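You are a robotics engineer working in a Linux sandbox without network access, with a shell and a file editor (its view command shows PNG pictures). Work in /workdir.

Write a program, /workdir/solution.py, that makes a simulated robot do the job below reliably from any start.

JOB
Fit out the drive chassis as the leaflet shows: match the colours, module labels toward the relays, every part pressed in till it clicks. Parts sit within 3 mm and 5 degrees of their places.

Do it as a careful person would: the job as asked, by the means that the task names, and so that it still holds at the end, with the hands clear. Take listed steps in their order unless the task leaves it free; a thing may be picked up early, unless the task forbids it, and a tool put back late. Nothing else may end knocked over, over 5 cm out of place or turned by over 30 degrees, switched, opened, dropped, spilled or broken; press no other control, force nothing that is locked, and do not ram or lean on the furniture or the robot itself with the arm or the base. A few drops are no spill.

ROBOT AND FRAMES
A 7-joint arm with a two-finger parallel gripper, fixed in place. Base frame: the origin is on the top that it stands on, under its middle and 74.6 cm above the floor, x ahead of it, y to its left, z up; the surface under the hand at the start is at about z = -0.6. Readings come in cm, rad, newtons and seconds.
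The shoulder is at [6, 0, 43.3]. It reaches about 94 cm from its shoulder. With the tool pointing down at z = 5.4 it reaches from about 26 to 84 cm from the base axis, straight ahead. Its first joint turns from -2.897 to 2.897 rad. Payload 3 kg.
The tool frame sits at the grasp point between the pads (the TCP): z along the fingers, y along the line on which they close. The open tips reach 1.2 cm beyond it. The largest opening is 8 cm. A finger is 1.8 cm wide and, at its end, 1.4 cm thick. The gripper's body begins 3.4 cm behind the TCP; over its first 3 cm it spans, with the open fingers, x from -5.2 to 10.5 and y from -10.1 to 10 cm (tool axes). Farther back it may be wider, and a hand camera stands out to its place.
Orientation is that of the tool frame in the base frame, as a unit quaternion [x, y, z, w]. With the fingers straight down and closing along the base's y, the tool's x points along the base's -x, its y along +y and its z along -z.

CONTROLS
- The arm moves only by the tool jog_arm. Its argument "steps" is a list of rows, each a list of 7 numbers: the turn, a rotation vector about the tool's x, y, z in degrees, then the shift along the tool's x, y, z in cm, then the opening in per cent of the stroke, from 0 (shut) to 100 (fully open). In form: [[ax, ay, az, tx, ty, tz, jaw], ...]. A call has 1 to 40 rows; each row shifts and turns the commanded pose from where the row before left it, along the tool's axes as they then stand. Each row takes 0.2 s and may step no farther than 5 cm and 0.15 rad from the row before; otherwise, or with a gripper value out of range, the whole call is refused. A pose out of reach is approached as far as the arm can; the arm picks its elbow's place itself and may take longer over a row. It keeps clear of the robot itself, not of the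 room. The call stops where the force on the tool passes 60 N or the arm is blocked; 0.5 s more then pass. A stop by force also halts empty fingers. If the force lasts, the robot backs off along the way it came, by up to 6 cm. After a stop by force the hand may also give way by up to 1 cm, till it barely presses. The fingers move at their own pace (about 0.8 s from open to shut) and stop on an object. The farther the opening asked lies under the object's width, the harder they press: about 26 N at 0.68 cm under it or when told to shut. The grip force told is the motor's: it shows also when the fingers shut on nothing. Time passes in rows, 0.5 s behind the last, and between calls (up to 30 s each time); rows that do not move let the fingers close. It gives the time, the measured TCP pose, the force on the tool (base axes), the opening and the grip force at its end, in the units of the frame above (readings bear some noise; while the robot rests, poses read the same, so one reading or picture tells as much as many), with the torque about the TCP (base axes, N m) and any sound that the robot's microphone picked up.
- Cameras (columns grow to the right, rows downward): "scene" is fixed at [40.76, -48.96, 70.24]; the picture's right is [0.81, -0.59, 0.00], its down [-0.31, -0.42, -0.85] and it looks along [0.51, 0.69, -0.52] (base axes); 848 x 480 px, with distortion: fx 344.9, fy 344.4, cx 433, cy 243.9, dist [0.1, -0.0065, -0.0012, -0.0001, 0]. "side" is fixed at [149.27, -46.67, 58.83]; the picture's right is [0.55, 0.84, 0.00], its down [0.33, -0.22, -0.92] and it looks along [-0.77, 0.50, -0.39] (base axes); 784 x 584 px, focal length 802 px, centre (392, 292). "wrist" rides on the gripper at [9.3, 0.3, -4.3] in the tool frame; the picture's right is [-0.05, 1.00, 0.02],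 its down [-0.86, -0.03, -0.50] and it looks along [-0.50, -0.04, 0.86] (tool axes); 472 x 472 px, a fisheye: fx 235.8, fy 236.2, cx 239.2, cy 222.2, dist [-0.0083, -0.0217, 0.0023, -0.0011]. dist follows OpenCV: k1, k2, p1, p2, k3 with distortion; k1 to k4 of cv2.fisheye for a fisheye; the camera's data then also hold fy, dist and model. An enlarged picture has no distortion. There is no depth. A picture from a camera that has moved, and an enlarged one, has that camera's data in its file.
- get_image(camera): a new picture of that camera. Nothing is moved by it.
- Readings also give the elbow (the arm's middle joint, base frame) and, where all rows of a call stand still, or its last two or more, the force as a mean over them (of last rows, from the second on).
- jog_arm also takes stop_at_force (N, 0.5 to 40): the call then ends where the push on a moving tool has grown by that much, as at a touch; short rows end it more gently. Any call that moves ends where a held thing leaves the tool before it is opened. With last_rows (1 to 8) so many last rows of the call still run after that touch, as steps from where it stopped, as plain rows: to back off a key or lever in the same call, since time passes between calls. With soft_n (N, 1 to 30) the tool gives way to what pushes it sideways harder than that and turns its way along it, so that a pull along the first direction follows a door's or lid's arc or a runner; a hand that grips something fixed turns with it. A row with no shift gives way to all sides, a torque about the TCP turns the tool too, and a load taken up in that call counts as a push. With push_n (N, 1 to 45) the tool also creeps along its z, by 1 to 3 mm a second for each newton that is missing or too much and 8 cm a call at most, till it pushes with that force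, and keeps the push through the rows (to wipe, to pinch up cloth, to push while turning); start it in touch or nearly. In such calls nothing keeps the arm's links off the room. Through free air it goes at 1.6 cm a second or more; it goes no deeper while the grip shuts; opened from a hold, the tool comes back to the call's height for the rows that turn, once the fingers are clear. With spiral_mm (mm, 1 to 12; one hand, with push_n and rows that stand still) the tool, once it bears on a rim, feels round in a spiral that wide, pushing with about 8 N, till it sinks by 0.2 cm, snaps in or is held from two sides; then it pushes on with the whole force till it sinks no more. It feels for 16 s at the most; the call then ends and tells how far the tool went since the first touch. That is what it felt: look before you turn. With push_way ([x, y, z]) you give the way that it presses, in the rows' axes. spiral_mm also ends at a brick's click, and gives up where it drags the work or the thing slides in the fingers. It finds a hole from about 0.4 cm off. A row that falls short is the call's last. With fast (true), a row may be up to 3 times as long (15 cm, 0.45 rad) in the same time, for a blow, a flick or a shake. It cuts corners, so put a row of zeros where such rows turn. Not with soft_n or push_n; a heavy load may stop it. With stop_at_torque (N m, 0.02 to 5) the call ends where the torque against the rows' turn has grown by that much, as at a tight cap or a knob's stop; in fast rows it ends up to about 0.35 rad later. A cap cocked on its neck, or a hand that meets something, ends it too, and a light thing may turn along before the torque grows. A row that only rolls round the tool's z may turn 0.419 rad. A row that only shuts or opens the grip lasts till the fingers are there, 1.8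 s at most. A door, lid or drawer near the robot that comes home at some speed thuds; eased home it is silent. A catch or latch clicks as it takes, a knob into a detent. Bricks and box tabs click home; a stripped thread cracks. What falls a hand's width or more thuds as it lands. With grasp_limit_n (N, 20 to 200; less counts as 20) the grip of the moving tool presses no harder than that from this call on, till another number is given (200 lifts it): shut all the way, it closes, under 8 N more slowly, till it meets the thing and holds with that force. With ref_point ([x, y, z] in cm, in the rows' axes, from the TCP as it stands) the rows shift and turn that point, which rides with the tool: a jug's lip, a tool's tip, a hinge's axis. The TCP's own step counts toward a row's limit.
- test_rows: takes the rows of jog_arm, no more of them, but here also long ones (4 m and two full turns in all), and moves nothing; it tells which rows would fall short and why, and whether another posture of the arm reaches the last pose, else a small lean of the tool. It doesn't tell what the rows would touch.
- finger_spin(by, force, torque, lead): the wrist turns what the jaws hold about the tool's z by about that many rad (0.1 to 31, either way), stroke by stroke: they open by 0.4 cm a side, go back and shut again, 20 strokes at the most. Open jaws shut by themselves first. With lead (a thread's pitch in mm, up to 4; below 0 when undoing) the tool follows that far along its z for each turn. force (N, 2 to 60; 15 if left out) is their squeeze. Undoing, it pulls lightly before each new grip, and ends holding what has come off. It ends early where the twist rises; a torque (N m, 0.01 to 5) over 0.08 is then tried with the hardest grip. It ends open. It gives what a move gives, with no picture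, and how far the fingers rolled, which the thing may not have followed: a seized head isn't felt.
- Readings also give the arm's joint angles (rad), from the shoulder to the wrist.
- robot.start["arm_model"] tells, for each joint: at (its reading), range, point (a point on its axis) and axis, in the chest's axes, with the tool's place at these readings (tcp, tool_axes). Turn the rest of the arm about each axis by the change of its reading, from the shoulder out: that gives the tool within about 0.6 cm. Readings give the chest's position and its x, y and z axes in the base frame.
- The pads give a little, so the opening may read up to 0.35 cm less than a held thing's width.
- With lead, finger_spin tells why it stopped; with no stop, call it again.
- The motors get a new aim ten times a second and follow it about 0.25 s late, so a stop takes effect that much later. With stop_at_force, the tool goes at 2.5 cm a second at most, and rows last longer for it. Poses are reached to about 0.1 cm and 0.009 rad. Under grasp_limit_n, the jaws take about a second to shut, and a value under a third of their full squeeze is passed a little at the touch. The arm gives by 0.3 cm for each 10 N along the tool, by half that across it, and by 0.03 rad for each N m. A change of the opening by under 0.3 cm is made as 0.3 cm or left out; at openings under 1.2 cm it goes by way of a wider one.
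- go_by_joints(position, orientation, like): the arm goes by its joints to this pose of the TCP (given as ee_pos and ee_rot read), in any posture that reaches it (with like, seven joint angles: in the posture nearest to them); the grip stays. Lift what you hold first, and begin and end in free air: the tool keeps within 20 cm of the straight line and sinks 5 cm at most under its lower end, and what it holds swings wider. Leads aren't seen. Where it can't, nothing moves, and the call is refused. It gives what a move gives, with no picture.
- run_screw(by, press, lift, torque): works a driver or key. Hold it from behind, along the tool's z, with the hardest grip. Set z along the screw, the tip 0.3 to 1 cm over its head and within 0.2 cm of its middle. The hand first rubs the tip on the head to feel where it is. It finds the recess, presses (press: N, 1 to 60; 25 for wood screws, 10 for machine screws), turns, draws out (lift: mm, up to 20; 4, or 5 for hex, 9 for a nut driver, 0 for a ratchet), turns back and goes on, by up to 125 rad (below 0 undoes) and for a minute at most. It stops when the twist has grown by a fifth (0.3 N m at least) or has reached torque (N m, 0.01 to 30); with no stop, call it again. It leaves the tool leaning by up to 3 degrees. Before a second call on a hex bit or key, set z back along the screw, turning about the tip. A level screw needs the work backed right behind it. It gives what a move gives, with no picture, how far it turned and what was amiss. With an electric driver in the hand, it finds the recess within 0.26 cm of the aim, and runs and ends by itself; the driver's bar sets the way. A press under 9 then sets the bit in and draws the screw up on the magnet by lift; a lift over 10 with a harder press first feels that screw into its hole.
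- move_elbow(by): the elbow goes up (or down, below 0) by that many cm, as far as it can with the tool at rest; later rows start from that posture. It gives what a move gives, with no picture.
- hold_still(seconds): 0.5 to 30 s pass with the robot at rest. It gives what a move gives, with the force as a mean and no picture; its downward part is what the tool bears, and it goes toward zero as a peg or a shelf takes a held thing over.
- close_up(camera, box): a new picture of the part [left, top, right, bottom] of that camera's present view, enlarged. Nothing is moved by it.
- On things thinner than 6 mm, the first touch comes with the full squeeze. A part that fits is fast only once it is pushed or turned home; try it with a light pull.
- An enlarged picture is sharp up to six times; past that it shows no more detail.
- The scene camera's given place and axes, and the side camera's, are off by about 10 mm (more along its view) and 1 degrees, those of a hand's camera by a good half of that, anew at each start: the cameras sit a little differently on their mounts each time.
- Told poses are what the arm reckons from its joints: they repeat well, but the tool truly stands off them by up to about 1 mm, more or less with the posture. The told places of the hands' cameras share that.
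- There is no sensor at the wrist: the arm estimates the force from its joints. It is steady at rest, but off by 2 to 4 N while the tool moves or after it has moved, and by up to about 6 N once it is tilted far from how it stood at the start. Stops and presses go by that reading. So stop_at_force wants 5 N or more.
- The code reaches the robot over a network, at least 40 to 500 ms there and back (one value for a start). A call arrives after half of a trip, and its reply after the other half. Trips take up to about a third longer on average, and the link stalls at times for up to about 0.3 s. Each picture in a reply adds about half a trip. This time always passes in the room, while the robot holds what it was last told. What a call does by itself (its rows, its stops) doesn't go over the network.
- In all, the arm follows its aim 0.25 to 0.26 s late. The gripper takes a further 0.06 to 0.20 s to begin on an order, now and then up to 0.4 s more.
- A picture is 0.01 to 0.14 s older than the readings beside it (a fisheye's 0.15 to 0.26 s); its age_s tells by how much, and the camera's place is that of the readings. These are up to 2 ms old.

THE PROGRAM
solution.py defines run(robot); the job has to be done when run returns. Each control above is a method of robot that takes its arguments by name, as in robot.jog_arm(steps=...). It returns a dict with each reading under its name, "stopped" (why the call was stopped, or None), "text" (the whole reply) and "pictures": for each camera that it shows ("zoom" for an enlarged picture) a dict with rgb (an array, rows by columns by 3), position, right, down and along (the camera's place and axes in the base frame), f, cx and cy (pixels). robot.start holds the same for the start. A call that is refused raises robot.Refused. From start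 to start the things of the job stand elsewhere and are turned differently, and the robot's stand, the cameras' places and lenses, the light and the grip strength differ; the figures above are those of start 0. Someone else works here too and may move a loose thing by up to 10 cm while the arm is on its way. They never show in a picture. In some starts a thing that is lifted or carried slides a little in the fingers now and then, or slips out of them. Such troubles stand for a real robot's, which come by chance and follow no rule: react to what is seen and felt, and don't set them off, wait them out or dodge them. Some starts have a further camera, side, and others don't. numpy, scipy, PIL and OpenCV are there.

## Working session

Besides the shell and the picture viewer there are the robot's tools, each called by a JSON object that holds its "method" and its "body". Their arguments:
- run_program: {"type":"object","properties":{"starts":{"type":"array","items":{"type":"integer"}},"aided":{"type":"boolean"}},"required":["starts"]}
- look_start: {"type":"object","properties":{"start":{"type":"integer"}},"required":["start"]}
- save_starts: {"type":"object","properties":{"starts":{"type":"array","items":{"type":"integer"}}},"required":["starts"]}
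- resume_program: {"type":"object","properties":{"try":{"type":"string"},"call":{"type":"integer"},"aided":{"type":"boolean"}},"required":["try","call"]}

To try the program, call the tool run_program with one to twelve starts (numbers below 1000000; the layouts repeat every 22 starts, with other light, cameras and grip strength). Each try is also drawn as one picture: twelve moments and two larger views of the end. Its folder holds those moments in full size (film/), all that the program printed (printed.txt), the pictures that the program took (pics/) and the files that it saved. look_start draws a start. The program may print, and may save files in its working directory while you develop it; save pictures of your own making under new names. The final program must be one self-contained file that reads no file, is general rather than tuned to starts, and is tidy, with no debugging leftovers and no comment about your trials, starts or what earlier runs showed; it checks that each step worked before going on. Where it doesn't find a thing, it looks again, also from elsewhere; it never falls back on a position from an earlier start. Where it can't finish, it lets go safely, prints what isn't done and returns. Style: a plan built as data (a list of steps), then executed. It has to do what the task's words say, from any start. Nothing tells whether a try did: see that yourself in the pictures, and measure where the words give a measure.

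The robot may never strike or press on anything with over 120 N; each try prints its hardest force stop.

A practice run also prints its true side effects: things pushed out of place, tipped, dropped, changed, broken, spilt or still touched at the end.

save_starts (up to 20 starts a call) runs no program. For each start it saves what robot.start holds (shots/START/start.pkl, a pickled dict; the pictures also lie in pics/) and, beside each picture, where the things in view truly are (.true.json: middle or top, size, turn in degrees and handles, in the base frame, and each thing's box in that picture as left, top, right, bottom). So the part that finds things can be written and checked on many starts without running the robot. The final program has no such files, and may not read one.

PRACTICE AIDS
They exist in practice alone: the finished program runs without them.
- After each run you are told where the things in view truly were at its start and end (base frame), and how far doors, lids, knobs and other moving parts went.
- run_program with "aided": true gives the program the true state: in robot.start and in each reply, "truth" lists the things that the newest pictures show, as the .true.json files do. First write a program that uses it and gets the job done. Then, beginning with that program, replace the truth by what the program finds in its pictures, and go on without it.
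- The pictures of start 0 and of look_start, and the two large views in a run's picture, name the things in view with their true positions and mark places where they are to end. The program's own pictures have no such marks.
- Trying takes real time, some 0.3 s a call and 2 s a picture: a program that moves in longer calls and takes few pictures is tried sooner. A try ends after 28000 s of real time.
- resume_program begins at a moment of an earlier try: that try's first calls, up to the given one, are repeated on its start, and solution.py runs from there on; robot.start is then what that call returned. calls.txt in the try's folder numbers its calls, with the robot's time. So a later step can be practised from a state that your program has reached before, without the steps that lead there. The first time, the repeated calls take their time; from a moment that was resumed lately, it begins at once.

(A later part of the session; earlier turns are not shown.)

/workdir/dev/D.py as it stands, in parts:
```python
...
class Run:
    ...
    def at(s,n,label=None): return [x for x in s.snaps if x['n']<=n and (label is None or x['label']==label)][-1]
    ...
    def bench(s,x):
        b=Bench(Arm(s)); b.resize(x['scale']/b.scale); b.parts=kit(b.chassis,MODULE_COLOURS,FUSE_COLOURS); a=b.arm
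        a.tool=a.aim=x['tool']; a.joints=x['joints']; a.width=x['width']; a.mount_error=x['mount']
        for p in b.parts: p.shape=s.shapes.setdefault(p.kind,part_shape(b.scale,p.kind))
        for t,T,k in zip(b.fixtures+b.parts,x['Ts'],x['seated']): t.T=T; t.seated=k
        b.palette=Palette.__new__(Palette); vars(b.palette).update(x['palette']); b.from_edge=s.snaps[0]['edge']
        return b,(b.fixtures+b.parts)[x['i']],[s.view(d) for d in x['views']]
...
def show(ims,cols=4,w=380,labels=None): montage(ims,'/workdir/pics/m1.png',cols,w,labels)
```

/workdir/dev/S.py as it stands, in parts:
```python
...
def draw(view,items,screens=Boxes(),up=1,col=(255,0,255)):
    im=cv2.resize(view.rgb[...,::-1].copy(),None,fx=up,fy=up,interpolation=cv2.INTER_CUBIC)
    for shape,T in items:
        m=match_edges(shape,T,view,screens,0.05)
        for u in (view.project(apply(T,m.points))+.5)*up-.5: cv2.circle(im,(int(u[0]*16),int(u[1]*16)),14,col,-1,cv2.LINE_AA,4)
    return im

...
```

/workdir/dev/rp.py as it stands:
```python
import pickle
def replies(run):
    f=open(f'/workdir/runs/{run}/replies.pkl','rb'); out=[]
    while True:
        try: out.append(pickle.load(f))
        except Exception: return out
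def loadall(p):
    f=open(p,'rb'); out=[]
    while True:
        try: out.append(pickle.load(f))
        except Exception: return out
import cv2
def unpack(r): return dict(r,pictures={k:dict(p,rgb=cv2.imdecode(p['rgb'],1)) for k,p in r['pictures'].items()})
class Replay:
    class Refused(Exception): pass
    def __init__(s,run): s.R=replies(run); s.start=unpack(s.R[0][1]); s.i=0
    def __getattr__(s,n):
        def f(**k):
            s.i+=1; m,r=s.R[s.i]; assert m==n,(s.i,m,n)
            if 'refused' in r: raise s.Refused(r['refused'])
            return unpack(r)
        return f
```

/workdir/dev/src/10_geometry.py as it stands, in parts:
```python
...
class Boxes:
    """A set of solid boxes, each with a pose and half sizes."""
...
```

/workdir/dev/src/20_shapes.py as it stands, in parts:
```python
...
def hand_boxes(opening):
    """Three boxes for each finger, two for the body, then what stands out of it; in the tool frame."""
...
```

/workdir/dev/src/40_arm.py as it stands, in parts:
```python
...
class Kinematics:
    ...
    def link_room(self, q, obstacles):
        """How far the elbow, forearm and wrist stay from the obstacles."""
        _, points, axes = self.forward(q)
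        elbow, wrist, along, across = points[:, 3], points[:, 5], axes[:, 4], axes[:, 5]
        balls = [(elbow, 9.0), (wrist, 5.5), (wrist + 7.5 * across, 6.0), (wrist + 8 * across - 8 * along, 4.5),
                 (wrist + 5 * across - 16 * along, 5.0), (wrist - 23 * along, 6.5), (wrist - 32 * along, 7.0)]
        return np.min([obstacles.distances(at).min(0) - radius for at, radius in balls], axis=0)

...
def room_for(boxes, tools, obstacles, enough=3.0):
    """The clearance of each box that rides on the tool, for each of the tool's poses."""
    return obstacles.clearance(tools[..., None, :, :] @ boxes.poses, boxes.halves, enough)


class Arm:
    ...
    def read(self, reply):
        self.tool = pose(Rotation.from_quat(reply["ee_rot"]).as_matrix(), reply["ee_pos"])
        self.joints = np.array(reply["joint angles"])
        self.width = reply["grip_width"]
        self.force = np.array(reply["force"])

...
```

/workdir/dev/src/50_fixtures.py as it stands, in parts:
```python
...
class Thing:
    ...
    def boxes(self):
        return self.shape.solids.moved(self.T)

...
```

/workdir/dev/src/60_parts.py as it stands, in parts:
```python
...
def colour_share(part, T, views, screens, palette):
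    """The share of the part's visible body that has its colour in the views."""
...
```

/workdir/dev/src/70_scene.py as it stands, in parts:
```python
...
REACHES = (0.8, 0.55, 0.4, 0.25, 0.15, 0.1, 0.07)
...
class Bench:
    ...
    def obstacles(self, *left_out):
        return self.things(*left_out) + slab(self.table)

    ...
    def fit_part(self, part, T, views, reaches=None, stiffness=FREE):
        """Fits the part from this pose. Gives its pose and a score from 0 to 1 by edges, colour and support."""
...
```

{"method": "run_program", "body": {"starts": [132,134,135,136,137,140,142,144,146,147,151,153], "aided": true}}

```text
start 132: the program ran to its end; ended at 2483 s after 1710 calls; force stops 0; side effects: none; picture: runs/016_start132/film.png
truly, at the start (base frame, cm): drive chassis middle [50.7, 13.8, 1.6], turned 103.0 degrees; white power module middle [10.7, 35.0, 0.6], turned -26.0 degrees; orange drive module middle [31.4, 6.8, 0.6], turned 34.0 degrees; yellow drive module middle [34.8, 18.3, 0.6], turned 158.0 degrees; teal drive module middle [30.5, 39.9, 0.6], turned -103.0 degrees; white terminal plug middle [65.1, 0.9, 0.1], turned -105.0 degrees; orange terminal plug middle [79.7, 4.0, 1.8], turned -7.0 degrees; yellow terminal plug middle [64.1, 18.6, 0.1], turned -146.0 degrees; teal terminal plug middle [73.6, -1.3, 0.1], turned 140.0 degrees; plug-in relay middle [87.6, 13.8, 0.4], turned 105.0 degrees; plug-in relay middle [80.9, 11.1, 2.6], turned 171.0 degrees; plug-in relay middle [79.6, 29.2, 0.4], turned -130.0 degrees; red flat fuse middle [71.7, 29.7, -0.1], turned 170.0 degrees; blue flat fuse middle [67.9, 30.6, -0.1], turned -97.0 degrees; clock battery middle [82.5, 21.2, 2.9], turned -165.0 degrees
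truly, at the end (base frame, cm): drive chassis middle [50.7, 13.8, 1.6], turned 103.0 degrees; white power module middle [49.1, 5.1, 4.0], turned 103.0 degrees; orange drive module middle [47.9, 10.4, 4.0], turned 103.0 degrees; yellow drive module middle [46.7, 15.6, 4.0], turned 103.0 degrees; teal drive module middle [45.5, 20.9, 4.0], turned 103.0 degrees; white terminal plug middle [47.9, 4.8, 7.5], turned -77.0 degrees; orange terminal plug middle [46.7, 10.1, 7.6], turned -75.0 degrees; yellow terminal plug middle [45.5, 15.3, 7.5], turned 103.0 degrees; teal terminal plug middle [44.2, 20.6, 7.6], turned 105.0 degrees; plug-in relay middle [56.2, 10.3, 3.1], turned -77.0 degrees; plug-in relay middle [55.3, 14.2, 3.1], turned 103.0 degrees; plug-in relay middle [57.2, 6.4, 3.0], turned -77.0 degrees; red flat fuse middle [54.5, 17.8, 2.6], turned -76.0 degrees; blue flat fuse middle [53.9, 20.7, 2.6], turned -76.0 degrees; clock battery middle [53.1, 23.9, 2.6], turned 61.0 degrees
1710 2442 ++++++++++++++ 223:rs met something 779:lie where it did 1048: can't get there 1058: can't get there 1583:lie where it did

start 134: the program ran to its end; ended at 1956 s after 1344 calls; force stops 0; side effects: none; picture: runs/016_start134/film.png
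truly, at the start (base frame, cm): drive chassis middle [36.3, 42.3, 1.7], turned 46.0 degrees; white power module middle [56.2, 4.2, 0.7], turned 166.0 degrees; orange drive module middle [63.7, 37.7, 0.7], turned -177.0 degrees; yellow drive module middle [67.1, 15.8, 0.7], turned -27.0 degrees; teal drive module middle [34.1, 19.4, 1.8], turned 39.0 degrees; white terminal plug middle [37.0, 69.9, 0.2], turned -64.0 degrees; orange terminal plug middle [32.0, 70.1, 0.2], turned 38.0 degrees; yellow terminal plug middle [19.4, 62.8, 2.0], turned 39.0 degrees; teal terminal plug middle [28.4, 74.0, 0.2], turned 129.0 degrees; plug-in relay middle [24.0, 66.5, 2.7], turned -140.0 degrees; plug-in relay middle [14.8, 59.0, 2.7], turned 39.0 degrees; plug-in relay middle [13.5, 47.8, 0.5], turned -78.0 degrees; red flat fuse middle [3.1, 61.9, -0.1], turned -50.0 degrees; blue flat fuse middle [25.5, 56.9, 2.0], turned 39.0 degrees; clock battery middle [17.6, 51.3, 3.1], turned -146.0 degrees; chassis module board middle [51.1, 23.3, 0.4], turned 128.0 degrees
truly, at the end (base frame, cm): drive chassis middle [36.3, 42.3, 1.7], turned 46.0 degrees; white power module middle [27.9, 38.8, 4.2], turned 46.0 degrees; orange drive module middle [31.8, 42.8, 4.2], turned 46.0 degrees; yellow drive module middle [35.7, 46.8, 4.2], turned 46.0 degrees; teal drive module middle [39.6, 50.8, 4.2], turned 46.0 degrees; white terminal plug middle [27.0, 39.7, 7.9], turned 48.0 degrees; orange terminal plug middle [30.9, 43.7, 7.8], turned -133.0 degrees; yellow terminal plug middle [34.8, 47.7, 7.8], turned 48.0 degrees; teal terminal plug middle [38.6, 51.7, 7.9], turned 47.0 degrees; plug-in relay middle [36.4, 35.5, 3.2], turned -134.0 degrees; plug-in relay middle [39.3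, 38.5, 3.2], turned 46.0 degrees; plug-in relay middle [33.5, 32.6, 3.2], turned 46.0 degrees; red flat fuse middle [41.9, 41.2, 2.7], turned -132.0 degrees; blue flat fuse middle [44.0, 43.4, 2.7], turned 47.0 degrees; clock battery middle [46.4, 45.8, 2.7], turned -164.0 degrees; chassis module board middle [51.1, 23.3, 0.4], turned 128.0 degrees
1344 2050 ++++++++++++++ 634s 1281: as the tool got

start 135: the program ran to its end; ended at 1966 s after 1445 calls; force stops 4, the hardest at 326 N; side effects: none; picture: runs/016_start135/film.png
truly, at the start (base frame, cm): drive chassis middle [34.3, 43.7, 1.3], turned 133.0 degrees; white power module middle [50.5, 28.0, 3.1], turned 137.0 degrees; orange drive module middle [48.4, 14.0, 3.1], turned 137.0 degrees; yellow drive module middle [55.1, 40.9, 0.4], turned -59.0 degrees; teal drive module middle [42.6, 19.4, 3.1], turned 137.0 degrees; white terminal plug middle [33.9, 61.4, -0.1], turned 42.0 degrees; orange terminal plug middle [29.1, 65.0, -0.1], turned -56.0 degrees; yellow terminal plug middle [16.7, 59.8, 1.6], turned 137.0 degrees; teal terminal plug middle [25.8, 60.6, 1.6], turned -47.0 degrees; plug-in relay middle [20.6, 55.7, 2.3], turned -47.0 degrees; plug-in relay middle [6.8, 66.5, 0.2], turned 21.0 degrees; plug-in relay middle [12.9, 42.2, 0.2], turned 155.0 degrees; red flat fuse middle [9.4, 43.7, -0.4], turned -73.0 degrees; blue flat fuse middle [-1.3, 58.2, -0.4], turned 55.0 degrees; clock battery middle [8.4, 59.6, 2.7], turned 54.0 degrees
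truly, at the end (base frame, cm): drive chassis middle [34.3, 43.7, 1.3], turned 133.0 degrees; white power module middle [37.3, 35.6, 3.7], turned 133.0 degrees; orange drive module middle [33.7, 39.5, 3.7], turned 133.0 degrees; yellow drive module middle [30.0, 43.3, 3.7], turned 133.0 degrees; teal drive module middle [26.5, 47.3, 3.7], turned 133.0 degrees; white terminal plug middle [36.4, 34.8, 7.2], turned -47.0 degrees; orange terminal plug middle [32.8, 38.7, 7.2], turned 133.0 degrees; yellow terminal plug middle [29.2, 42.5, 7.2], turned 133.0 degrees; teal terminal plug middle [25.6, 46.4, 7.2], turned 133.0 degrees; plug-in relay middle [38.1, 46.4, 2.8], turned -49.0 degrees; plug-in relay middle [43.5, 40.6, 2.8], turned 133.0 degrees; plug-in relay middle [40.8, 43.5, 2.8], turned 132.0 degrees; red flat fuse middle [35.6, 49.0, 2.3], turned 134.0 degrees; blue flat fuse middle [33.7, 51.1, 2.3], turned 135.0 degrees; clock battery middle [31.5, 53.5, 2.3], turned 65.0 degrees; chassis module board middle [49.5, 21.0, 0.1], turned 137.0 degrees
1445 2072 ++++++++++++++ 419:t in the fingers 428:t in the fingers 509:r in the fingers 513:t in the fingers 592:t in the fingers 596:t in the fingers 675:t in the fingers 1287:lie where it did

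start 136: the program ran to its end; ended at 2062 s after 1422 calls; force stops 0; side effects: none; picture: runs/016_start136/film.png
truly, at the start (base frame, cm): drive chassis middle [52.6, 19.7, 1.3], turned 111.0 degrees; white power module middle [45.1, -22.6, 0.3], turned -87.0 degrees; orange drive module middle [58.2, -18.5, 0.3], turned -103.0 degrees; yellow drive module middle [69.8, 3.6, 0.3], turned -117.0 degrees; teal drive module middle [39.4, 5.0, 0.9], turned 120.0 degrees; white terminal plug middle [54.9, 36.4, -0.2], turned -92.0 degrees; orange terminal plug middle [60.6, 49.4, -0.2], turned -122.0 degrees; yellow terminal plug middle [49.0, 32.9, -0.2], turned 4.0 degrees; teal terminal plug middle [58.8, 44.5, -0.2], turned -166.0 degrees; plug-in relay middle [46.9, 40.4, 2.2], turned -79.0 degrees; plug-in relay middle [40.5, 56.8, 0.1], turned -149.0 degrees; plug-in relay middle [38.3, 32.6, 0.1], turned 177.0 degrees; red flat fuse middle [28.7, 51.0, -0.5], turned 30.0 degrees; blue flat fuse middle [31.1, 40.1, -0.5], turned -74.0 degrees; clock battery middle [38.6, 51.1, 2.6], turned 118.0 degrees; chassis module board middle [54.3, -4.3, 0.0], turned 101.0 degrees
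truly, at the end (base frame, cm): drive chassis middle [52.6, 19.7, 1.3], turned 111.0 degrees; white power module middle [52.2, 11.0, 3.7], turned 111.0 degrees; orange drive module middle [50.4, 16.0, 3.7], turned 111.0 degrees; yellow drive module middle [48.5, 21.0, 3.7], turned 110.0 degrees; teal drive module middle [46.6, 26.1, 3.7], turned 110.0 degrees; white terminal plug middle [51.0, 10.5, 7.2], turned -69.0 degrees; orange terminal plug middle [49.2, 15.6, 7.2], turned -70.0 degrees; yellow terminal plug middle [47.3, 20.6, 7.2], turned 110.0 degrees; teal terminal plug middle [45.4, 25.6, 7.2], turned -70.0 degrees; plug-in relay middle [57.2, 20.8, 2.7], turned -70.0 degrees; plug-in relay middle [60.0, 13.3, 2.7], turned 111.0 degrees; plug-in relay middle [58.6, 17.0, 2.7], turned 111.0 degrees; red flat fuse middle [55.9, 24.2, 2.2], turned 109.0 degrees; blue flat fuse middle [54.9, 26.9, 2.2], turned 110.0 degrees; clock battery middle [53.7, 30.0, 2.2], turned 138.0 degrees
1422 2089 ++++++++++++++ 1070s 1318:t in the fingers

start 137: the program ran to its end; ended at 2130 s after 1383 calls; force stops 0; side effects: none; picture: runs/016_start137/film.png
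truly, at the start (base frame, cm): drive chassis middle [57.1, 26.4, 1.7], turned 22.0 degrees; white power module middle [38.2, -12.4, 0.7], turned 46.0 degrees; orange drive module middle [73.8, 8.2, 0.7], turned 82.0 degrees; yellow drive module middle [63.8, -4.1, 3.6], turned 102.0 degrees; teal drive module middle [48.6, -17.2, 0.7], turned -135.0 degrees; white terminal plug middle [60.0, 59.8, 0.2], turned -136.0 degrees; orange terminal plug middle [63.5, 52.2, 0.2], turned 71.0 degrees; yellow terminal plug middle [48.7, 47.4, 1.9], turned -78.0 degrees; teal terminal plug middle [65.6, 49.1, 0.2], turned -59.0 degrees; plug-in relay middle [49.9, 41.5, 2.7], turned -73.0 degrees; plug-in relay middle [47.5, 53.2, 2.7], turned -78.0 degrees; plug-in relay middle [41.7, 39.8, 2.7], turned -78.0 degrees; red flat fuse middle [29.7, 44.9, -0.1], turned 163.0 degrees; blue flat fuse middle [40.7, 44.7, 2.0], turned -78.0 degrees; clock battery middle [39.7, 50.7, 3.0], turned 23.0 degrees; drive chassis leaflet middle [25.3, 17.9, 12.6], turned 104.0 degrees
truly, at the end (base frame, cm): drive chassis middle [57.1, 26.4, 1.7], turned 22.0 degrees; white power module middle [48.1, 26.6, 4.2], turned 22.0 degrees; orange drive module middle [53.2, 28.7, 4.2], turned 22.0 degrees; yellow drive module middle [58.3, 30.8, 4.2], turned 22.0 degrees; teal drive module middle [63.5, 33.0, 4.2], turned 22.0 degrees; white terminal plug middle [47.6, 27.8, 7.8], turned 23.0 degrees; orange terminal plug middle [52.7, 29.9, 7.8], turned -158.0 degrees; yellow terminal plug middle [57.9, 32.0, 7.8], turned 23.0 degrees; teal terminal plug middle [63.0, 34.1, 7.8], turned -158.0 degrees; plug-in relay middle [54.6, 20.2, 3.2], turned -157.0 degrees; plug-in relay middle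 [50.7, 18.6, 3.2], turned 22.0 degrees; plug-in relay middle [58.4, 21.8, 3.2], turned 23.0 degrees; red flat fuse middle [61.9, 23.2, 2.7], turned 24.0 degrees; blue flat fuse middle [64.7, 24.4, 2.7], turned 24.0 degrees; clock battery middle [67.8, 25.7, 2.7], turned 137.0 degrees
1383 2051 ++++++++++++++ 366s 538s 705s 916:lie where it did 1055:nder the fingers 1210:lie where it did 1225:lie where it did

start 140: the program ran to its end; ended at 1454 s after 1108 calls; force stops 0; side effects: none; picture: runs/016_start140/film.png
truly, at the start (base frame, cm): drive chassis middle [58.7, 5.7, 1.9], turned 176.0 degrees; white power module middle [41.0, -17.9, 3.7], turned 70.0 degrees; orange drive module middle [54.9, -14.3, 3.7], turned 70.0 degrees; yellow drive module middle [67.1, -17.7, 0.9], turned 60.0 degrees; teal drive module middle [34.7, -25.1, 2.7], turned -109.0 degrees; white terminal plug middle [74.3, 18.6, 0.5], turned 83.0 degrees; orange terminal plug middle [78.0, 30.3, 0.5], turned -101.0 degrees; yellow terminal plug middle [63.1, 33.1, 2.1], turned -102.0 degrees; teal terminal plug middle [61.7, 19.9, 0.5], turned 58.0 degrees; plug-in relay middle [62.0, 27.5, 2.9], turned -102.0 degrees; plug-in relay middle [64.3, 38.8, 2.9], turned 73.0 degrees; plug-in relay middle [45.2, 25.4, 0.7], turned -80.0 degrees; red flat fuse middle [45.6, 29.7, 0.2], turned -90.0 degrees; blue flat fuse middle [73.3, 47.4, 0.2], turned 46.0 degrees; clock battery middle [57.5, 42.6, 3.2], turned 124.0 degrees; drive chassis leaflet middle [29.4, 12.7, 12.9], turned 78.0 degrees
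truly, at the end (base frame, cm): drive chassis middle [58.7, 5.7, 1.9], turned 176.0 degrees; white power module middle [66.5, 1.6, 4.3], turned 176.0 degrees; orange drive module middle [61.1, 2.0, 4.3], turned 176.0 degrees; yellow drive module middle [55.8, 2.5, 4.3], turned 176.0 degrees; teal drive module middle [50.4, 2.8, 4.3], turned 176.0 degrees; white terminal plug middle [66.4, 0.4, 7.9], turned 174.0 degrees; orange terminal plug middle [61.0, 0.8, 7.8], turned -5.0 degrees; yellow terminal plug middle [55.7, 1.2, 7.9], turned -6.0 degrees; teal terminal plug middle [50.3, 1.6, 7.8], turned 175.0 degrees; plug-in relay middle [59.6, 10.3, 3.4], turned -4.0 degrees; plug-in relay middle [67.7, 9.7, 3.4], turned -4.0 degrees; plug-in relay middle [63.7, 10.0, 3.3], turned 176.0 degrees; red flat fuse middle [56.0, 10.5, 2.9], turned 175.0 degrees; blue flat fuse middle [53.1, 10.8, 2.9], turned 175.0 degrees; clock battery middle [49.8, 11.0, 2.9], turned -118.0 degrees; drive chassis leaflet middle [29.4, 12.7, 12.9], turned 78.0 degrees
1108 1634 ++++++++++++++ 715:lie where it did

start 142: the program ran to its end; ended at 8529 s after 6990 calls; force stops 0; side effects: kit rack module teal on the floor; picture: runs/016_start142/film.png
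truly, at the start (base frame, cm): drive chassis middle [56.8, 9.5, 2.1], turned 95.0 degrees; white power module middle [46.5, -31.3, 1.1], turned 91.0 degrees; orange drive module middle [69.0, -10.7, 1.1], turned -84.0 degrees; yellow drive module middle [59.3, -19.6, 4.0], turned 94.0 degrees; teal drive module middle [36.4, -22.4, 1.1], turned 12.0 degrees; white terminal plug middle [67.5, 33.7, 0.6], turned 78.0 degrees; orange terminal plug middle [59.4, 46.6, 0.6], turned 47.0 degrees; yellow terminal plug middle [51.8, 46.3, 0.6], turned -87.0 degrees; teal terminal plug middle [66.2, 37.6, 0.6], turned 72.0 degrees; plug-in relay middle [51.9, 28.0, 3.1], turned -86.0 degrees; plug-in relay middle [51.0, 39.9, 3.1], turned -86.0 degrees; plug-in relay middle [36.1, 44.7, 0.9], turned 36.0 degrees; red flat fuse middle [42.8, 48.5, 0.3], turned -17.0 degrees; blue flat fuse middle [42.5, 37.3, 2.8], turned 94.0 degrees; clock battery middle [44.5, 40.6, 3.5], turned -7.0 degrees; chassis module board middle [52.8, -15.8, 0.8], turned 94.0 degrees
truly, at the end (base frame, cm): 
6990 7143 +++-+++-+--+++ 458s 632:it wasn't found 789:it wasn't found 957:it wasn't found 1122:it wasn't found 1281:it wasn't found 1445:it wasn't found 1609:it wasn't found 1629:r in the fingers 1795s 1822s 2022:t in the fingers 2029:t in the fingers 2147:t in the fingers 2151:t in the fingers 2624:it wasn't found 2787:it

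start 144: the program ran to its end; ended at 4801 s after 4199 calls; force stops 0; side effects: kit rack fuse blue on the floor; picture: runs/016_start144/film.png
truly, at the start (base frame, cm): drive chassis middle [40.7, 43.4, 1.9], turned 124.0 degrees; white power module middle [51.0, 13.2, 3.7], turned 116.0 degrees; orange drive module middle [61.4, 39.2, 0.9], turned 66.0 degrees; yellow drive module middle [61.8, 18.4, 3.7], turned 116.0 degrees; teal drive module middle [37.5, 18.0, 2.3], turned -142.0 degrees; white terminal plug middle [40.3, 71.6, 0.4], turned -165.0 degrees; orange terminal plug middle [27.9, 79.6, 0.4], turned 165.0 degrees; yellow terminal plug middle [23.1, 62.9, 2.1], turned -64.0 degrees; teal terminal plug middle [38.6, 60.3, 0.4], turned 134.0 degrees; plug-in relay middle [30.9, 53.8, 0.7], turned -127.0 degrees; plug-in relay middle [17.3, 72.9, 0.7], turned 19.0 degrees; plug-in relay middle [18.2, 47.0, 0.7], turned -36.0 degrees; red flat fuse middle [14.2, 62.4, 2.2], turned -64.0 degrees; blue flat fuse middle [-1.1, 51.1, 0.1], turned 2.0 degrees; clock battery middle [11.5, 64.4, 3.2], turned -160.0 degrees; drive chassis leaflet middle [17.6, 26.8, 12.9], turned 128.0 degrees
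truly, at the end (base frame, cm): drive chassis middle [40.7, 43.5, 1.9], turned 124.0 degrees; white power module middle [42.4, 34.8, 4.3], turned 124.0 degrees; orange drive module middle [39.3, 39.3, 4.3], turned 124.0 degrees; yellow drive module middle [36.3, 43.8, 4.3], turned 124.0 degrees; teal drive module middle [33.3, 48.2, 4.3], turned 124.0 degrees; white terminal plug middle [41.4, 34.1, 7.9], turned -55.0 degrees; orange terminal plug middle [38.3, 38.6, 7.9], turned 125.0 degrees; yellow terminal plug middle [35.3, 43.1, 7.9], turned 124.0 degrees; teal terminal plug middle [32.2, 47.5, 7.9], turned -58.0 degrees; plug-in relay middle [44.9, 45.6, 3.3], turned -57.0 degrees; plug-in relay middle [47.2, 42.3, 3.3], turned -57.0 degrees; plug-in relay middle [49.4, 38.9, 3.3], turned 122.0 degrees; red flat fuse middle [42.7, 48.6, 2.9], turned -58.0 degrees; blue flat fuse middle [117.3, -25.4, -73.9], turned -38.0 degrees; clock battery middle [39.3, 53.7, 2.9], turned -155.0 degrees; chassis module board middle [54.6, 19.5, 0.6], turned 116.0 degrees
4199 4477 ++++++++++++-+ 898: where it should 1020: where it should 1529: can't get there 1839: where it should 1965: where it should 2172:it wasn't found 2326:it wasn't found 2479:it wasn't found 2620:it wasn't found 2772:it wasn't found 2925:it wasn't found 3121:it wasn't found 3274:it wasn't found 3427:it wasn't found 35

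start 146: the program ran to its end; ended at 1587 s after 1159 calls; force stops 2, the hardest at 75 N; side effects: none; picture: runs/016_start146/film.png
truly, at the start (base frame, cm): drive chassis middle [57.8, 26.9, 2.1], turned 29.0 degrees; white power module middle [40.7, -10.0, 1.1], turned 40.0 degrees; orange drive module middle [71.7, 6.2, 1.1], turned -79.0 degrees; yellow drive module middle [63.1, -4.1, 3.9], turned 102.0 degrees; teal drive module middle [49.7, 1.4, 3.9], turned 102.0 degrees; white terminal plug middle [62.3, 57.6, 0.7], turned 173.0 degrees; orange terminal plug middle [57.4, 61.8, 0.7], turned 5.0 degrees; yellow terminal plug middle [46.7, 51.6, 2.3], turned -76.0 degrees; teal terminal plug middle [59.3, 53.0, 0.7], turned 28.0 degrees; plug-in relay middle [46.8, 38.3, 0.9], turned -86.0 degrees; plug-in relay middle [45.3, 57.2, 3.1], turned -76.0 degrees; plug-in relay middle [31.4, 46.7, 0.9], turned 112.0 degrees; red flat fuse middle [40.9, 64.5, 0.4], turned -26.0 degrees; blue flat fuse middle [39.0, 48.7, 2.4], turned -76.0 degrees; clock battery middle [37.5, 57.7, 3.4], turned -40.0 degrees; chassis module board middle [56.4, -1.3, 0.9], turned 102.0 degrees
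truly, at the end (base frame, cm): drive chassis middle [57.8, 26.9, 2.1], turned 29.0 degrees; white power module middle [49.0, 26.0, 4.5], turned 29.0 degrees; orange drive module middle [53.7, 28.6, 4.5], turned 29.0 degrees; yellow drive module middle [58.4, 31.2, 4.5], turned 29.0 degrees; teal drive module middle [63.1, 33.9, 4.5], turned 29.0 degrees; white terminal plug middle [48.4, 27.0, 8.0], turned 28.0 degrees; orange terminal plug middle [53.1, 29.7, 8.0], turned 29.0 degrees; yellow terminal plug middle [57.8, 32.3, 8.0], turned -152.0 degrees; teal terminal plug middle [62.5, 35.0, 8.0], turned 29.0 degrees; plug-in relay middle [56.0, 20.6, 3.6], turned -151.0 degrees; plug-in relay middle [59.5, 22.6, 3.6], turned -151.0 degrees; plug-in relay middle [52.5, 18.6, 3.6], turned 30.0 degrees; red flat fuse middle [62.7, 24.3, 3.1], turned 30.0 degrees; blue flat fuse middle [65.2, 25.8, 3.1], turned 27.0 degrees; clock battery middle [68.0, 27.3, 3.1], turned -100.0 degrees
1159 1686 ++++++++++++++ 555:lie where it did 699:lie where it did 1062:lie where it did

start 147: the program ran to its end; ended at 1906 s after 1245 calls; force stops 0; side effects: none; picture: runs/016_start147/film.png
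truly, at the start (base frame, cm): drive chassis middle [55.2, 15.0, 2.3], turned -163.0 degrees; white power module middle [47.5, -23.1, 3.7], turned 180.0 degrees; orange drive module middle [73.1, -4.0, 1.9], turned -22.0 degrees; yellow drive module middle [65.8, 4.1, 1.3], turned -91.0 degrees; teal drive module middle [40.2, -10.9, 1.3], turned -156.0 degrees; white terminal plug middle [64.9, 31.4, 0.8], turned 180.0 degrees; orange terminal plug middle [67.6, 34.3, 0.8], turned -105.0 degrees; yellow terminal plug middle [50.3, 37.9, 2.5], turned -83.0 degrees; teal terminal plug middle [63.1, 41.6, 0.8], turned -173.0 degrees; plug-in relay middle [51.1, 31.9, 3.3], turned -78.0 degrees; plug-in relay middle [49.5, 43.8, 3.3], turned -83.0 degrees; plug-in relay middle [35.2, 27.2, 1.1], turned 116.0 degrees; red flat fuse middle [38.5, 53.0, 0.5], turned 40.0 degrees; blue flat fuse middle [27.8, 39.1, 0.5], turned 168.0 degrees; clock battery middle [39.2, 44.8, 3.7], turned -140.0 degrees; drive chassis leaflet middle [25.3, 5.3, 13.3], turned 96.0 degrees
truly, at the end (base frame, cm): drive chassis middle [55.2, 15.0, 2.3], turned -163.0 degrees; white power module middle [64.3, 14.0, 4.8], turned -163.0 degrees; orange drive module middle [58.9, 12.3, 4.8], turned -163.0 degrees; yellow drive module middle [53.6, 10.7, 4.8], turned -163.0 degrees; teal drive module middle [48.2, 9.1, 4.8], turned -163.0 degrees; white terminal plug middle [64.7, 12.7, 8.5], turned -163.0 degrees; orange terminal plug middle [59.3, 11.1, 8.4], turned -163.0 degrees; yellow terminal plug middle [54.0, 9.5, 8.5], turned -164.0 degrees; teal terminal plug middle [48.6, 7.9, 8.5], turned -163.0 degrees; plug-in relay middle [62.4, 22.2, 3.8], turned -163.0 degrees; plug-in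 relay middle [54.4, 19.8, 3.8], turned -163.0 degrees; plug-in relay middle [58.4, 21.0, 3.8], turned -163.0 degrees; red flat fuse middle [50.8, 18.7, 3.3], turned -163.0 degrees; blue flat fuse middle [47.9, 17.8, 3.3], turned -163.0 degrees; clock battery middle [44.6, 16.8, 3.3], turned 146.0 degrees
1245 1971 ++++++++++++++ 712:grip didn't take

start 151: the program ran to its end; ended at 1346 s after 826 calls; force stops 1, the hardest at 60 N; side effects: kit rack relay is still touched; picture: runs/016_start151/film.png
truly, at the start (base frame, cm): drive chassis middle [52.5, 30.8, 1.9], turned -127.0 degrees; white power module middle [80.3, 43.1, 3.2], turned -118.0 degrees; orange drive module middle [70.8, 44.2, 3.8], turned -120.0 degrees; yellow drive module middle [48.1, 52.0, 1.0], turned -21.0 degrees; teal drive module middle [60.4, 50.1, 3.8], turned -120.0 degrees; white terminal plug middle [24.0, 15.2, 0.5], turned -35.0 degrees; orange terminal plug middle [33.8, 25.0, 0.5], turned -154.0 degrees; yellow terminal plug middle [35.9, 10.5, 2.2], turned -109.0 degrees; teal terminal plug middle [30.3, 28.3, 0.5], turned 173.0 degrees; plug-in relay middle [45.3, 19.3, 0.8], turned -29.0 degrees; plug-in relay middle [33.6, 5.1, 2.9], turned 67.0 degrees; plug-in relay middle [47.2, -4.6, 0.8], turned 51.0 degrees; red flat fuse middle [43.2, -6.8, 0.2], turned 73.0 degrees; blue flat fuse middle [38.1, -5.1, 0.2], turned -113.0 degrees; clock battery middle [41.2, 2.9, 3.3], turned -19.0 degrees; drive chassis leaflet middle [70.0, 10.1, 13.0], turned -127.0 degrees
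truly, at the end (base frame, cm): drive chassis middle [52.1, 30.5, 1.9], turned -128.0 degrees; white power module middle [76.8, 36.2, 2.0], turned 155.0 degrees; orange drive module middle [56.5, 30.5, 4.4], turned -128.0 degrees; yellow drive module middle [53.2, 26.2, 4.4], turned -128.0 degrees; teal drive module middle [49.9, 22.0, 4.4], turned -128.0 degrees; white terminal plug middle [24.0, 15.2, 0.5], turned -35.0 degrees; orange terminal plug middle [57.5, 29.7, 7.9], turned -127.0 degrees; yellow terminal plug middle [54.2, 25.5, 7.9], turned 53.0 degrees; teal terminal plug middle [50.9, 21.3, 7.9], turned -127.0 degrees; plug-in relay middle [30.0, 49.0, 0.8], turned 59.0 degrees; plug-in relay middle [53.9, 40.2, 3.4], turned -128.0 degrees; plug-in relay middle [46.6, -30.6, 3.1], turned -40.0 degrees; red flat fuse middle [43.2, -6.8, 0.2], turned 73.0 degrees; blue flat fuse middle [38.1, -5.1, 0.2], turned -113.0 degrees; clock battery middle [41.2, 2.9, 3.3], turned -19.0 degrees; returns mailer tuck flap middle [42.7, -24.3, -32.1], turned to -0.0 degrees (shut 90.0, open 0.0)
truly, parts that move: returns mailer tuck flap turns from 90 (shut) to 0 (open) degrees: -0 at the start, -0 to -0 on the way, -0 at the end
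, in command
    reply = getattr(self.robot, name)(**arguments)
  File "solution.py", line 2038, in f
    s.keep(n,rep)
    ~~~~~~^^^^^^^
  File "solution.py", line 2029, in keep
    key=(x['name'],tuple(x['centre']),x['yaw'],x['tilt'])
                                      ~^^^^^^^
KeyError: 'yaw'

826 1320 -+++-++++----- 280:o way to take it 289:o way to take it 298:o way to take it 307:o way to take it 316:o way to take it 325:o way to take it 334:o way to take it

start 153: the program ran to its end; ended at 1931 s after 1419 calls; force stops 0; side effects: none; picture: runs/016_start153/film.png
truly, at the start (base frame, cm): drive chassis middle [57.2, 27.0, 1.9], turned 0.0 degrees; white power module middle [47.8, -6.8, 3.7], turned 102.0 degrees; orange drive module middle [55.5, 10.9, 1.6], turned 97.0 degrees; yellow drive module middle [70.5, 4.6, 1.0], turned 110.0 degrees; teal drive module middle [46.2, 0.8, 3.7], turned 102.0 degrees; white terminal plug middle [61.8, 61.9, 0.5], turned -21.0 degrees; orange terminal plug middle [57.9, 39.7, 0.5], turned -88.0 degrees; yellow terminal plug middle [54.0, 50.4, 2.1], turned -90.0 degrees; teal terminal plug middle [66.8, 50.7, 0.5], turned -168.0 degrees; plug-in relay middle [54.1, 44.8, 2.8], turned -90.0 degrees; plug-in relay middle [54.0, 56.0, 2.8], turned -90.0 degrees; plug-in relay middle [46.2, 44.8, 2.8], turned -90.0 degrees; red flat fuse middle [38.8, 40.9, 0.2], turned 94.0 degrees; blue flat fuse middle [38.3, 44.1, 0.2], turned -100.0 degrees; clock battery middle [47.2, 57.0, 3.2], turned 109.0 degrees; chassis module board middle [52.7, -1.8, 0.7], turned 102.0 degrees
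truly, at the end (base frame, cm): drive chassis middle [57.3, 27.0, 1.9], turned 0.0 degrees; white power module middle [49.5, 30.4, 4.2], turned 0.0 degrees; orange drive module middle [54.7, 30.4, 4.2], turned -1.0 degrees; yellow drive module middle [59.9, 30.3, 4.2], turned 0.0 degrees; teal drive module middle [65.1, 30.4, 4.2], turned 0.0 degrees; white terminal plug middle [49.5, 31.6, 7.6], turned 179.0 degrees; orange terminal plug middle [54.7, 31.6, 7.6], turned -3.0 degrees; yellow terminal plug middle [59.9, 31.6, 7.6], turned -1.0 degrees; teal terminal plug middle [65.1, 31.6, 7.6], turned -179.0 degrees; plug-in relay middle [48.9, 22.6, 3.3], turned 179.0 degrees; plug-in relay middle [52.8, 22.6, 3.3], turned 179.0 degrees; plug-in relay middle [56.6, 22.6, 3.3], turned -1.0 degrees; red flat fuse middle [60.2, 22.6, 2.9], turned 1.0 degrees; blue flat fuse middle [63.0, 22.5, 2.8], turned 0.0 degrees; clock battery middle [66.1, 22.5, 2.8], turned -153.0 degrees
1419 2033 ++++++++++++++ 281s 757: where it should 777:lie where it did 1278s
```

```bash
cd /workdir/dev; sed -i "s/x\['yaw'\],x\['tilt'\])/x.get('yaw'),x.get('tilt'))/" h.py; for r in 135 146 151; do echo == $r; grep -E "stopped" /workdir/runs/016_start$r/log.txt | grep -vE "touch|left the tool" | sed 's/  */ /g' | cut -c1-230; done;  ./lg 016_start135 400 432 | grep -vP "truth (?!white t)" | grep -vE "go_|hol " | cut -c1-130
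```

```text
== 135
[822] . jog 1 [28.98 42.56 8.5 ] F [-3. 1. 0.] w 1.42 48 heard: snap stopped in row 1: the force on the tool passed its limit at 60 N (the readings are from after the stop)
[866] . jog 1 [25.47 46.54 8.48] F [-4. 2. -0.] w 1.42 47 heard: snap stopped in row 1: the force on the tool passed its limit at 60 N (the readings are from after the stop)
[1069] . jog 9 7 [ 8.89 43.46 1.78] F [-1. 1. 2.] w 0.0 36 stopped in row 4: the force on the tool passed its limit at 326 N (the readings are from after the stop)
[1431] . jog 1 [36.26 34.81 8.56] F [-4. -2. -2.] w 1.4 47 heard: snap stopped in row 1: the force on the tool passed its limit at 86 N (the readings are from after the stop)
== 146
[662] . jog 1 [57.72 32.37 9.39] F [ 0. -1. 2.] w 1.45 45 heard: snap stopped in row 1: the force on the tool passed its limit at 75 N (the readings are from after the stop)
[766] . jog 1 [62.5 34.98 9.35] F [-1. 2. -0.] w 1.45 45 heard: snap stopped in row 1: the force on the tool passed its limit at 60 N (the readings are from after the stop)
== 151
[407] . jog 1 [57.11 29.9 4.57] F [0. 0. 5.] w 2.53 45 heard: snap stopped in row 1: the force on the tool passed its limit at 60 N (the readings are from after the stop)
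[400] . jog 1 [57.01 26.93 10.71] F [-3. 4. 1.] w 4.62 0 
[406] sight 0.94 d[ 0.07 -0.03 0.05] r[ 0. 0. -1.1]
[407] . jog 13 12 [57.09 27.33 4.57] F [-4. -0. -2.] w 4.62 0 
[408] sight 0.97 d[0. 0.01 0.04] r[ 0. -0. 0.]
[409] . jog 1 [57.1 27.31 4.32] F [-3. 1. -2.] w 4.62 0 
[410] . jog 6 8 [57.09 27.22 2.89] F [-3. 0. -2.] w 4.62 0 
[411] truth white terminal plug (57.1, 26.4, 1.8) 28.0 90
[411] . jog 1 [57.16 27.32 2.88] F [-3. 0. -2.] w 2.94 47 
[412] truth white terminal plug (57.2, 26.4, 3.8) 13.0 90
[412] . jog 6 [57.16 27.33 4.85] F [-2. 1. -1.] w 2.94 47 
[413] truth white terminal plug (57.1, 26.4, 10.3) 13.0 90
[413] . jog 6 [57.11 27.33 11.34] F [-3. -0. -2.] w 2.94 47 
[414] truth white terminal plug (57.1, 26.4, 12.5) 4.0 90
[415] truth white terminal plug (55.4, 25.3, 12.6) -18.0 56
[416] truth white terminal plug (57.0, 26.5, 12.9) -1.0 0
[417] truth white terminal plug (57.0, 26.5, 10.8) -1.0 0
[419] SETBACK it can't be made out in the fingers
white plug: it can't be made out in the fingers
[421] truth white terminal plug (57.0, 26.4, 12.8) -1.0 0
[421] . jog 6 [58.02 26.49 13.64] F [-7. 2. -2.] w 2.94 47 
[422] truth white terminal plug (57.0, 26.4, 15.8) -1.0 0
[422] . jog 3 [58.04 26.49 16.62] F [-5. 1. 0.] w 2.94 48 
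[423] measure 0.71 d[2.16 0.09 0.41] r[ 5.4 -1.3 -3.9] [58.49 26.4 14.13] up[-0.02 0.11 0.99]
[423] PLAN white plug y-37/-37 o1.6 w3.03>stand:8 tcp[-0.49 0.37 2.46] to[58.5 25. 2.29] 687
[424] truth white terminal plug (58.0, 26.3, 12.4) -60.0 7
[426] measure 0.51 d[-0.17 0.08 0.45] r[-4.9 7.2 5.6] [58.17 25.28 10.58] up[ 0.13 -0.12 0.98]
[427] truth white terminal plug (58.2, 25.7, 6.7) -59.0 6
[427] . jog 12 15 [58.74 24.87 7.41] F [-8. -0. 1.] w 2.94 47 
[428] SETBACK it can't be made out in the fingers
white plug: it can't be made out in the fingers
[430] truth white terminal plug (58.2, 25.7, 8.7) -59.0 6
[430] . jog 6 [58.76 24.82 9.38] F [-6. 0. 0.] w 2.94 47 
[431] truth white terminal plug (58.2, 25.7, 12.7) -59.0 6
[431] . jog 4 [58.72 24.79 13.44] F [-8. -1. -1.] w 2.94 47 
[432] truth white terminal plug (58.1, 25.7, 14.7) -59.0 6
```

```bash
cd /workdir/dev; export OMP_NUM_THREADS=1 OPENBLAS_NUM_THREADS=1; ./lg 016_start135 1058 1080 | grep -vE "go_|hol " | cut -c1-150; ./lg 016_start135 1426 1433 | grep -vE "go_|hol " | cut -c1-110; cat > t12.py <<'E'
from D import *
r=Run('016_start135'); x=r.at(1069,'sight'); b,p,v=r.bench(x); ims=[draw(v[0],[(p.shape,x['T'])])]
a=b.arm; a.read(r.R[1069][1]); print(a.tool,a.joints,b.table,p.T); print(room_for(hand_boxes(0),a.tool,b.obstacles(p)).round(1),a.model.link_room(a.joints[None],b.obstacles(p)), room_for(hand_boxes(0),a.tool,p.boxes()).min())
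print(r.R[1068][1]['clock'],r.R[1069][1]['clock'])
for n in (419,509,592):
    x=r.at(n,'measure'); b,p,v=r.bench(x); T,s=b.fit_part(p,x['T'],v,REACHES[4:]); ims.append(draw(v[0],[(p.shape,T)])); print(n,s,colour_share(p,T,v,Boxes(),b.palette))
show(ims,4,300)
E
python3 t12.py
```

```text
[1058] . jog 1 [38.55 47.05 4.9 ] F [-6. -0. -2.] w 2.48 0 
[1058] let go at [38.07 46.52 2.86] up[0. 0. 1.] in holder [-0.02 -0.08 0.1 ] click True
[1059] . jog 6 [38.59 46.99 6.9 ] F [-5. -1. -4.] w 2.48 0 
[1060] . jog 4 [38.51 46.99 10.92] F [-4. -2. -4.] w 2.48 0 
[1061] CHECK relay K3 True 0.96
[1061] DRAG red fuse inf ('[ 9.13 43.29 1.5 ] up[-0.34 0. -0.94]', array([-2.95, -0.52, 0. ]))
[1062] . jog 1 [38.56 46.99 10.91] F [-4. -2. -4.] w 0.0 36 
[1066] sight 0.96 d[-0.34 0.16 -0.09] r[-0. -0. -5.5]
[1067] . jog 15 12 [ 9.13 43.33 3.48] F [-4. 0. -4.] w 0.0 37 
[1068] truth red flat fuse (9.0, 43.8, -0.4) -78.0 85
[1068] . jog 23 7 [ 9.13 43.3 1.57] F [-2. 1. -4.] w 0.0 36 stopped in row 19: touch
[1069] truth red flat fuse (8.4, 42.1, -0.3) -69.0 87
[1069] . jog 9 7 [ 8.89 43.46 1.78] F [-1. 1. 2.] w 0.0 36 stopped in row 4: the force on the tool passed its limit at 326 N (the readings are from af
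[1070] truth red flat fuse (8.4, 42.0, -0.4) -73.0 85
[1070] . jog 6 [ 8.82 43.35 3.65] F [-3. 0. -6.] w 0.0 0 
[1071] . jog 6 [ 8.86 43.34 10.62] F [-3. 2. -3.] w 0.0 0 
[1079] INSPECT red fuse [ 6.24 43.4 -0.46] 0.94 [ 8.35 42.06 -0.39] up[1. 0. 0.09]
[1079] PLAN red fuse y-17/-18 o1.6 w2.84>lie:20 tcp[1.13 0. 0.68] to[52.5 31. 1.5] 1624
[1080] . jog 1 [-0.03 49.07 11.12] F [-6. -1. -3.] w 4.46 0 
[1426] . jog 1 [36.37 34.95 9.11] F [-8. -4. 21.] w 1.4 47 
[1427] truth white terminal plug (36.4, 34.8, 7.7) -47.0 2
[1427] . jog 1 [36.34 34.93 9.06] F [-6. -4. 21.] w 1.4 47 
[1428] . jog 1 [36.33 34.93 9.06] F [-6. -4. 25.] w 1.4 47 
[1429] truth white terminal plug (36.4, 34.8, 7.6) -47.0 2
[1429] . jog 1 [36.3 34.89 8.94] F [-6. -4. 27.] w 1.4 47 
[1430] . jog 1 [36.3 34.88 8.94] F [-6. -4. 30.] w 1.4 47 
[1431] truth white terminal plug (36.3, 34.7, 7.2) -47.0 2
[1431] . jog 1 [36.26 34.81 8.56] F [-4. -2. -2.] w 1.4 47 heard: snap stopped in row 1: the force on the tool
[1432] . jog 1 [36.26 34.81 8.56] F [-5. -3. 3.] w 1.4 47 
[1433] truth red flat fuse (35.6, 49.0, 2.3) 134.0 0
[1433] . jog 1 [36.27 34.81 8.56] F [-5. -3. 3.] w 1.4 47 
[1433] push True True peak 29.6 left -0.01
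[[ 0.245  0.965 -0.091  8.89 ]
 [ 0.91  -0.261 -0.323 43.46 ]
 [-0.335 -0.003 -0.942  1.78 ]
 [ 0.     0.     0.     1.   ]] [ 1.405  0.754  0.072  2.224  0.014  0.503 -2.997] -0.8833259745430412 [[ 0.025  0.954 -0.298  9.241]
 [-0.068  0.299  0.952 43.71 ]
 [ 0.997 -0.004  0.073 -0.367]
 [ 0.     0.     0.     1.   ]]
[1.2 2.5 2.9 1.2 1.8 2.4 3.  3.  3.  3.  3.  2.  3. ] [7.127] 0.10951070032142488
1461.5 1462.8
419 0.01405961555406575 0.00902700134133843
509 0.014813155602986502 0.00934703380875456
592 0.04891152482105563 0.03125368431549419
```

View /workdir/pics/m1.png

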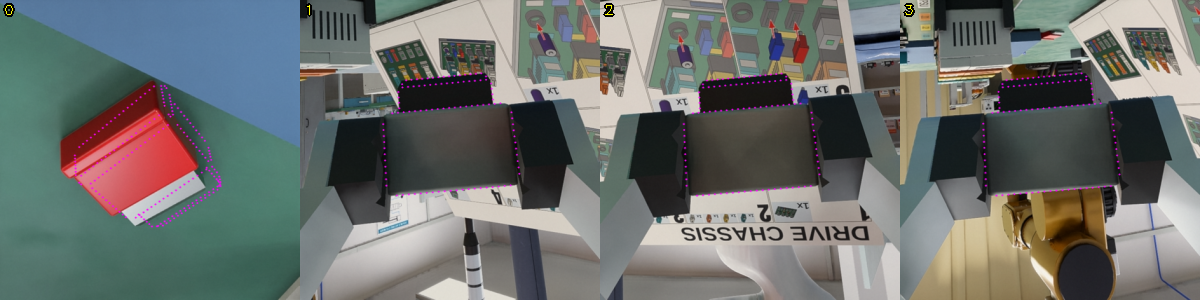

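```bash
cd /workdir/dev; export OMP_NUM_THREADS=1 OPENBLAS_NUM_THREADS=1; ./lg 016_start142 425 462 | grep -vP "truth (?!teal d)" | grep -vE "hol |sight" | cut -c1-130 | grep -E "PLAN|^\[4[5-6]"; echo;  ./lg 016_start144 880 2030 | grep -E "PLAN|DRAG|SETB" | cut -c1-110 | grep -B1 -A1 SETB | grep -v "^--"; ./lg 016_start144 1950 2030 | grep -E "thud|truth blue" | tail -5
```

```text
[441] PLAN teal module y-29/+60 o1.6 w6.38>stand:8 tcp[0.83 0. 0.96] to[ 46.5 -39.5 2.86] 714
[451] . jog 1 [ 35.38 -22.2 4. ] F [-0. 1. 1.] w 8.0 0 
[452] . jog 9 8 [ 35.37 -22.22 1.93] F [-1. 2. 2.] w 8.0 0 
[453] truth teal drive module (36.4, -22.4, 1.1) -106.0 90
[453] . jog 1 [ 35.36 -22.22 1.92] F [-1. 2. 2.] w 6.38 63 
[454] truth teal drive module (36.5, -22.3, 3.1) -76.0 90
[454] . jog 6 [ 35.35 -22.16 3.91] F [ 1. 2. -3.] w 6.38 63 
[455] truth teal drive module (36.5, -22.4, 11.6) -65.0 90
[455] . jog 8 [ 35.39 -22.25 12.36] F [-1. 2. -1.] w 6.38 63 
[456] truth teal drive module (36.4, -22.4, 19.1) -102.0 90
[456] . go_ 0 [ 35.36 -22.27 19.91] F [ 0. 2. -1.] w 6.38 63 
[457] truth teal drive module (51.8, -20.3, 17.5) -26.0 77
[457] . go_ 0 [ 51.31 -21.12 18.44] F [-2. -1. -0.] w 6.38 63 
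[458] truth teal drive module (43.4, -72.0, -10.5) 43.0 120
[458] . go_ 0 [ 47.24 -39.09 19.93] F [4. 3. 0.] w 0.73 0 heard: thud stopped: the held thing left the tool
[458] SETBACK the held thing left the tool; the commanded pose is now the measured one
[459] truth teal drive module (110.3, -193.0, -67.9) 24.0 56
[460] truth teal drive module (151.1, -212.5, -72.0) 26.0 96
[460] . jog 1 [ 47.24 -39.09 19.95] F [4. 4. 0.] w 0.0 48 
[460] let go at [ 46.52 -39.51 18.94] up[ 0.01 -0. 1. ] in holder [-56.41 11.03 14.48] click True
[461] truth teal drive module (151.2, -212.3, -72.9) -106.0 90
[461] . jog 6 [ 47.26 -39.13 21.95] F [ 4. 1. -2.] w 0.0 48 
[462] . jog 3 [ 47.2 -39.09 24.94] F [3. 2. 0.] w 0.0 48 

[898] SETBACK it didn't come down where it should
[902] PLAN white plug x+0/-1 o1.6 w1.55>seat:2 tcp[0.13 0.15 1.25] to[41.24 34.04 7.93] 1225
[1020] SETBACK it didn't come down where it should
[1079] PLAN white plug y-3/+0 o1.6 w3.10>seat:4 tcp[-0. 0. 1.35] to[41.29 34.09 7.89] 1487
[1528] PLAN relay K3 y+1/+0 o1.6 w2.72>lie:14 tcp[0.8 0. 1.31] to[58.5 20.5 2.64] 2086
[1529] SETBACK the arm can't get there
[1538] PLAN relay K3 y+5/+6 o1.6 w2.72>lie:15 tcp[0.8 0. 1.92] to[58.5 20.5 2.64] 2095
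[1688] PLAN blue fuse x+0/+0 o1.6 w1.16>seat:3 tcp[0. 0. 1.45] to[41.01 51.08 2.84] 2263
[1839] SETBACK it didn't come down where it should
[1843] PLAN blue fuse x+2/+2 o1.6 w1.16>seat:7 tcp[ 0.13 -0.04 1.52] to[41.03 51.07 2.85] 2496
[1965] SETBACK it didn't come down where it should
[2021] truth blue flat fuse (58.6, -14.5, 40.9) 18.0 16
[2022] truth blue flat fuse (58.3, -11.0, 41.2) -42.0 4
[2023] truth blue flat fuse (56.8, -7.1, 43.4) -98.0 25
[2028] truth blue flat fuse (52.8, 20.9, 43.4) -66.0 24
[2029] truth blue flat fuse (52.8, 20.8, 43.4) -66.0 24
```

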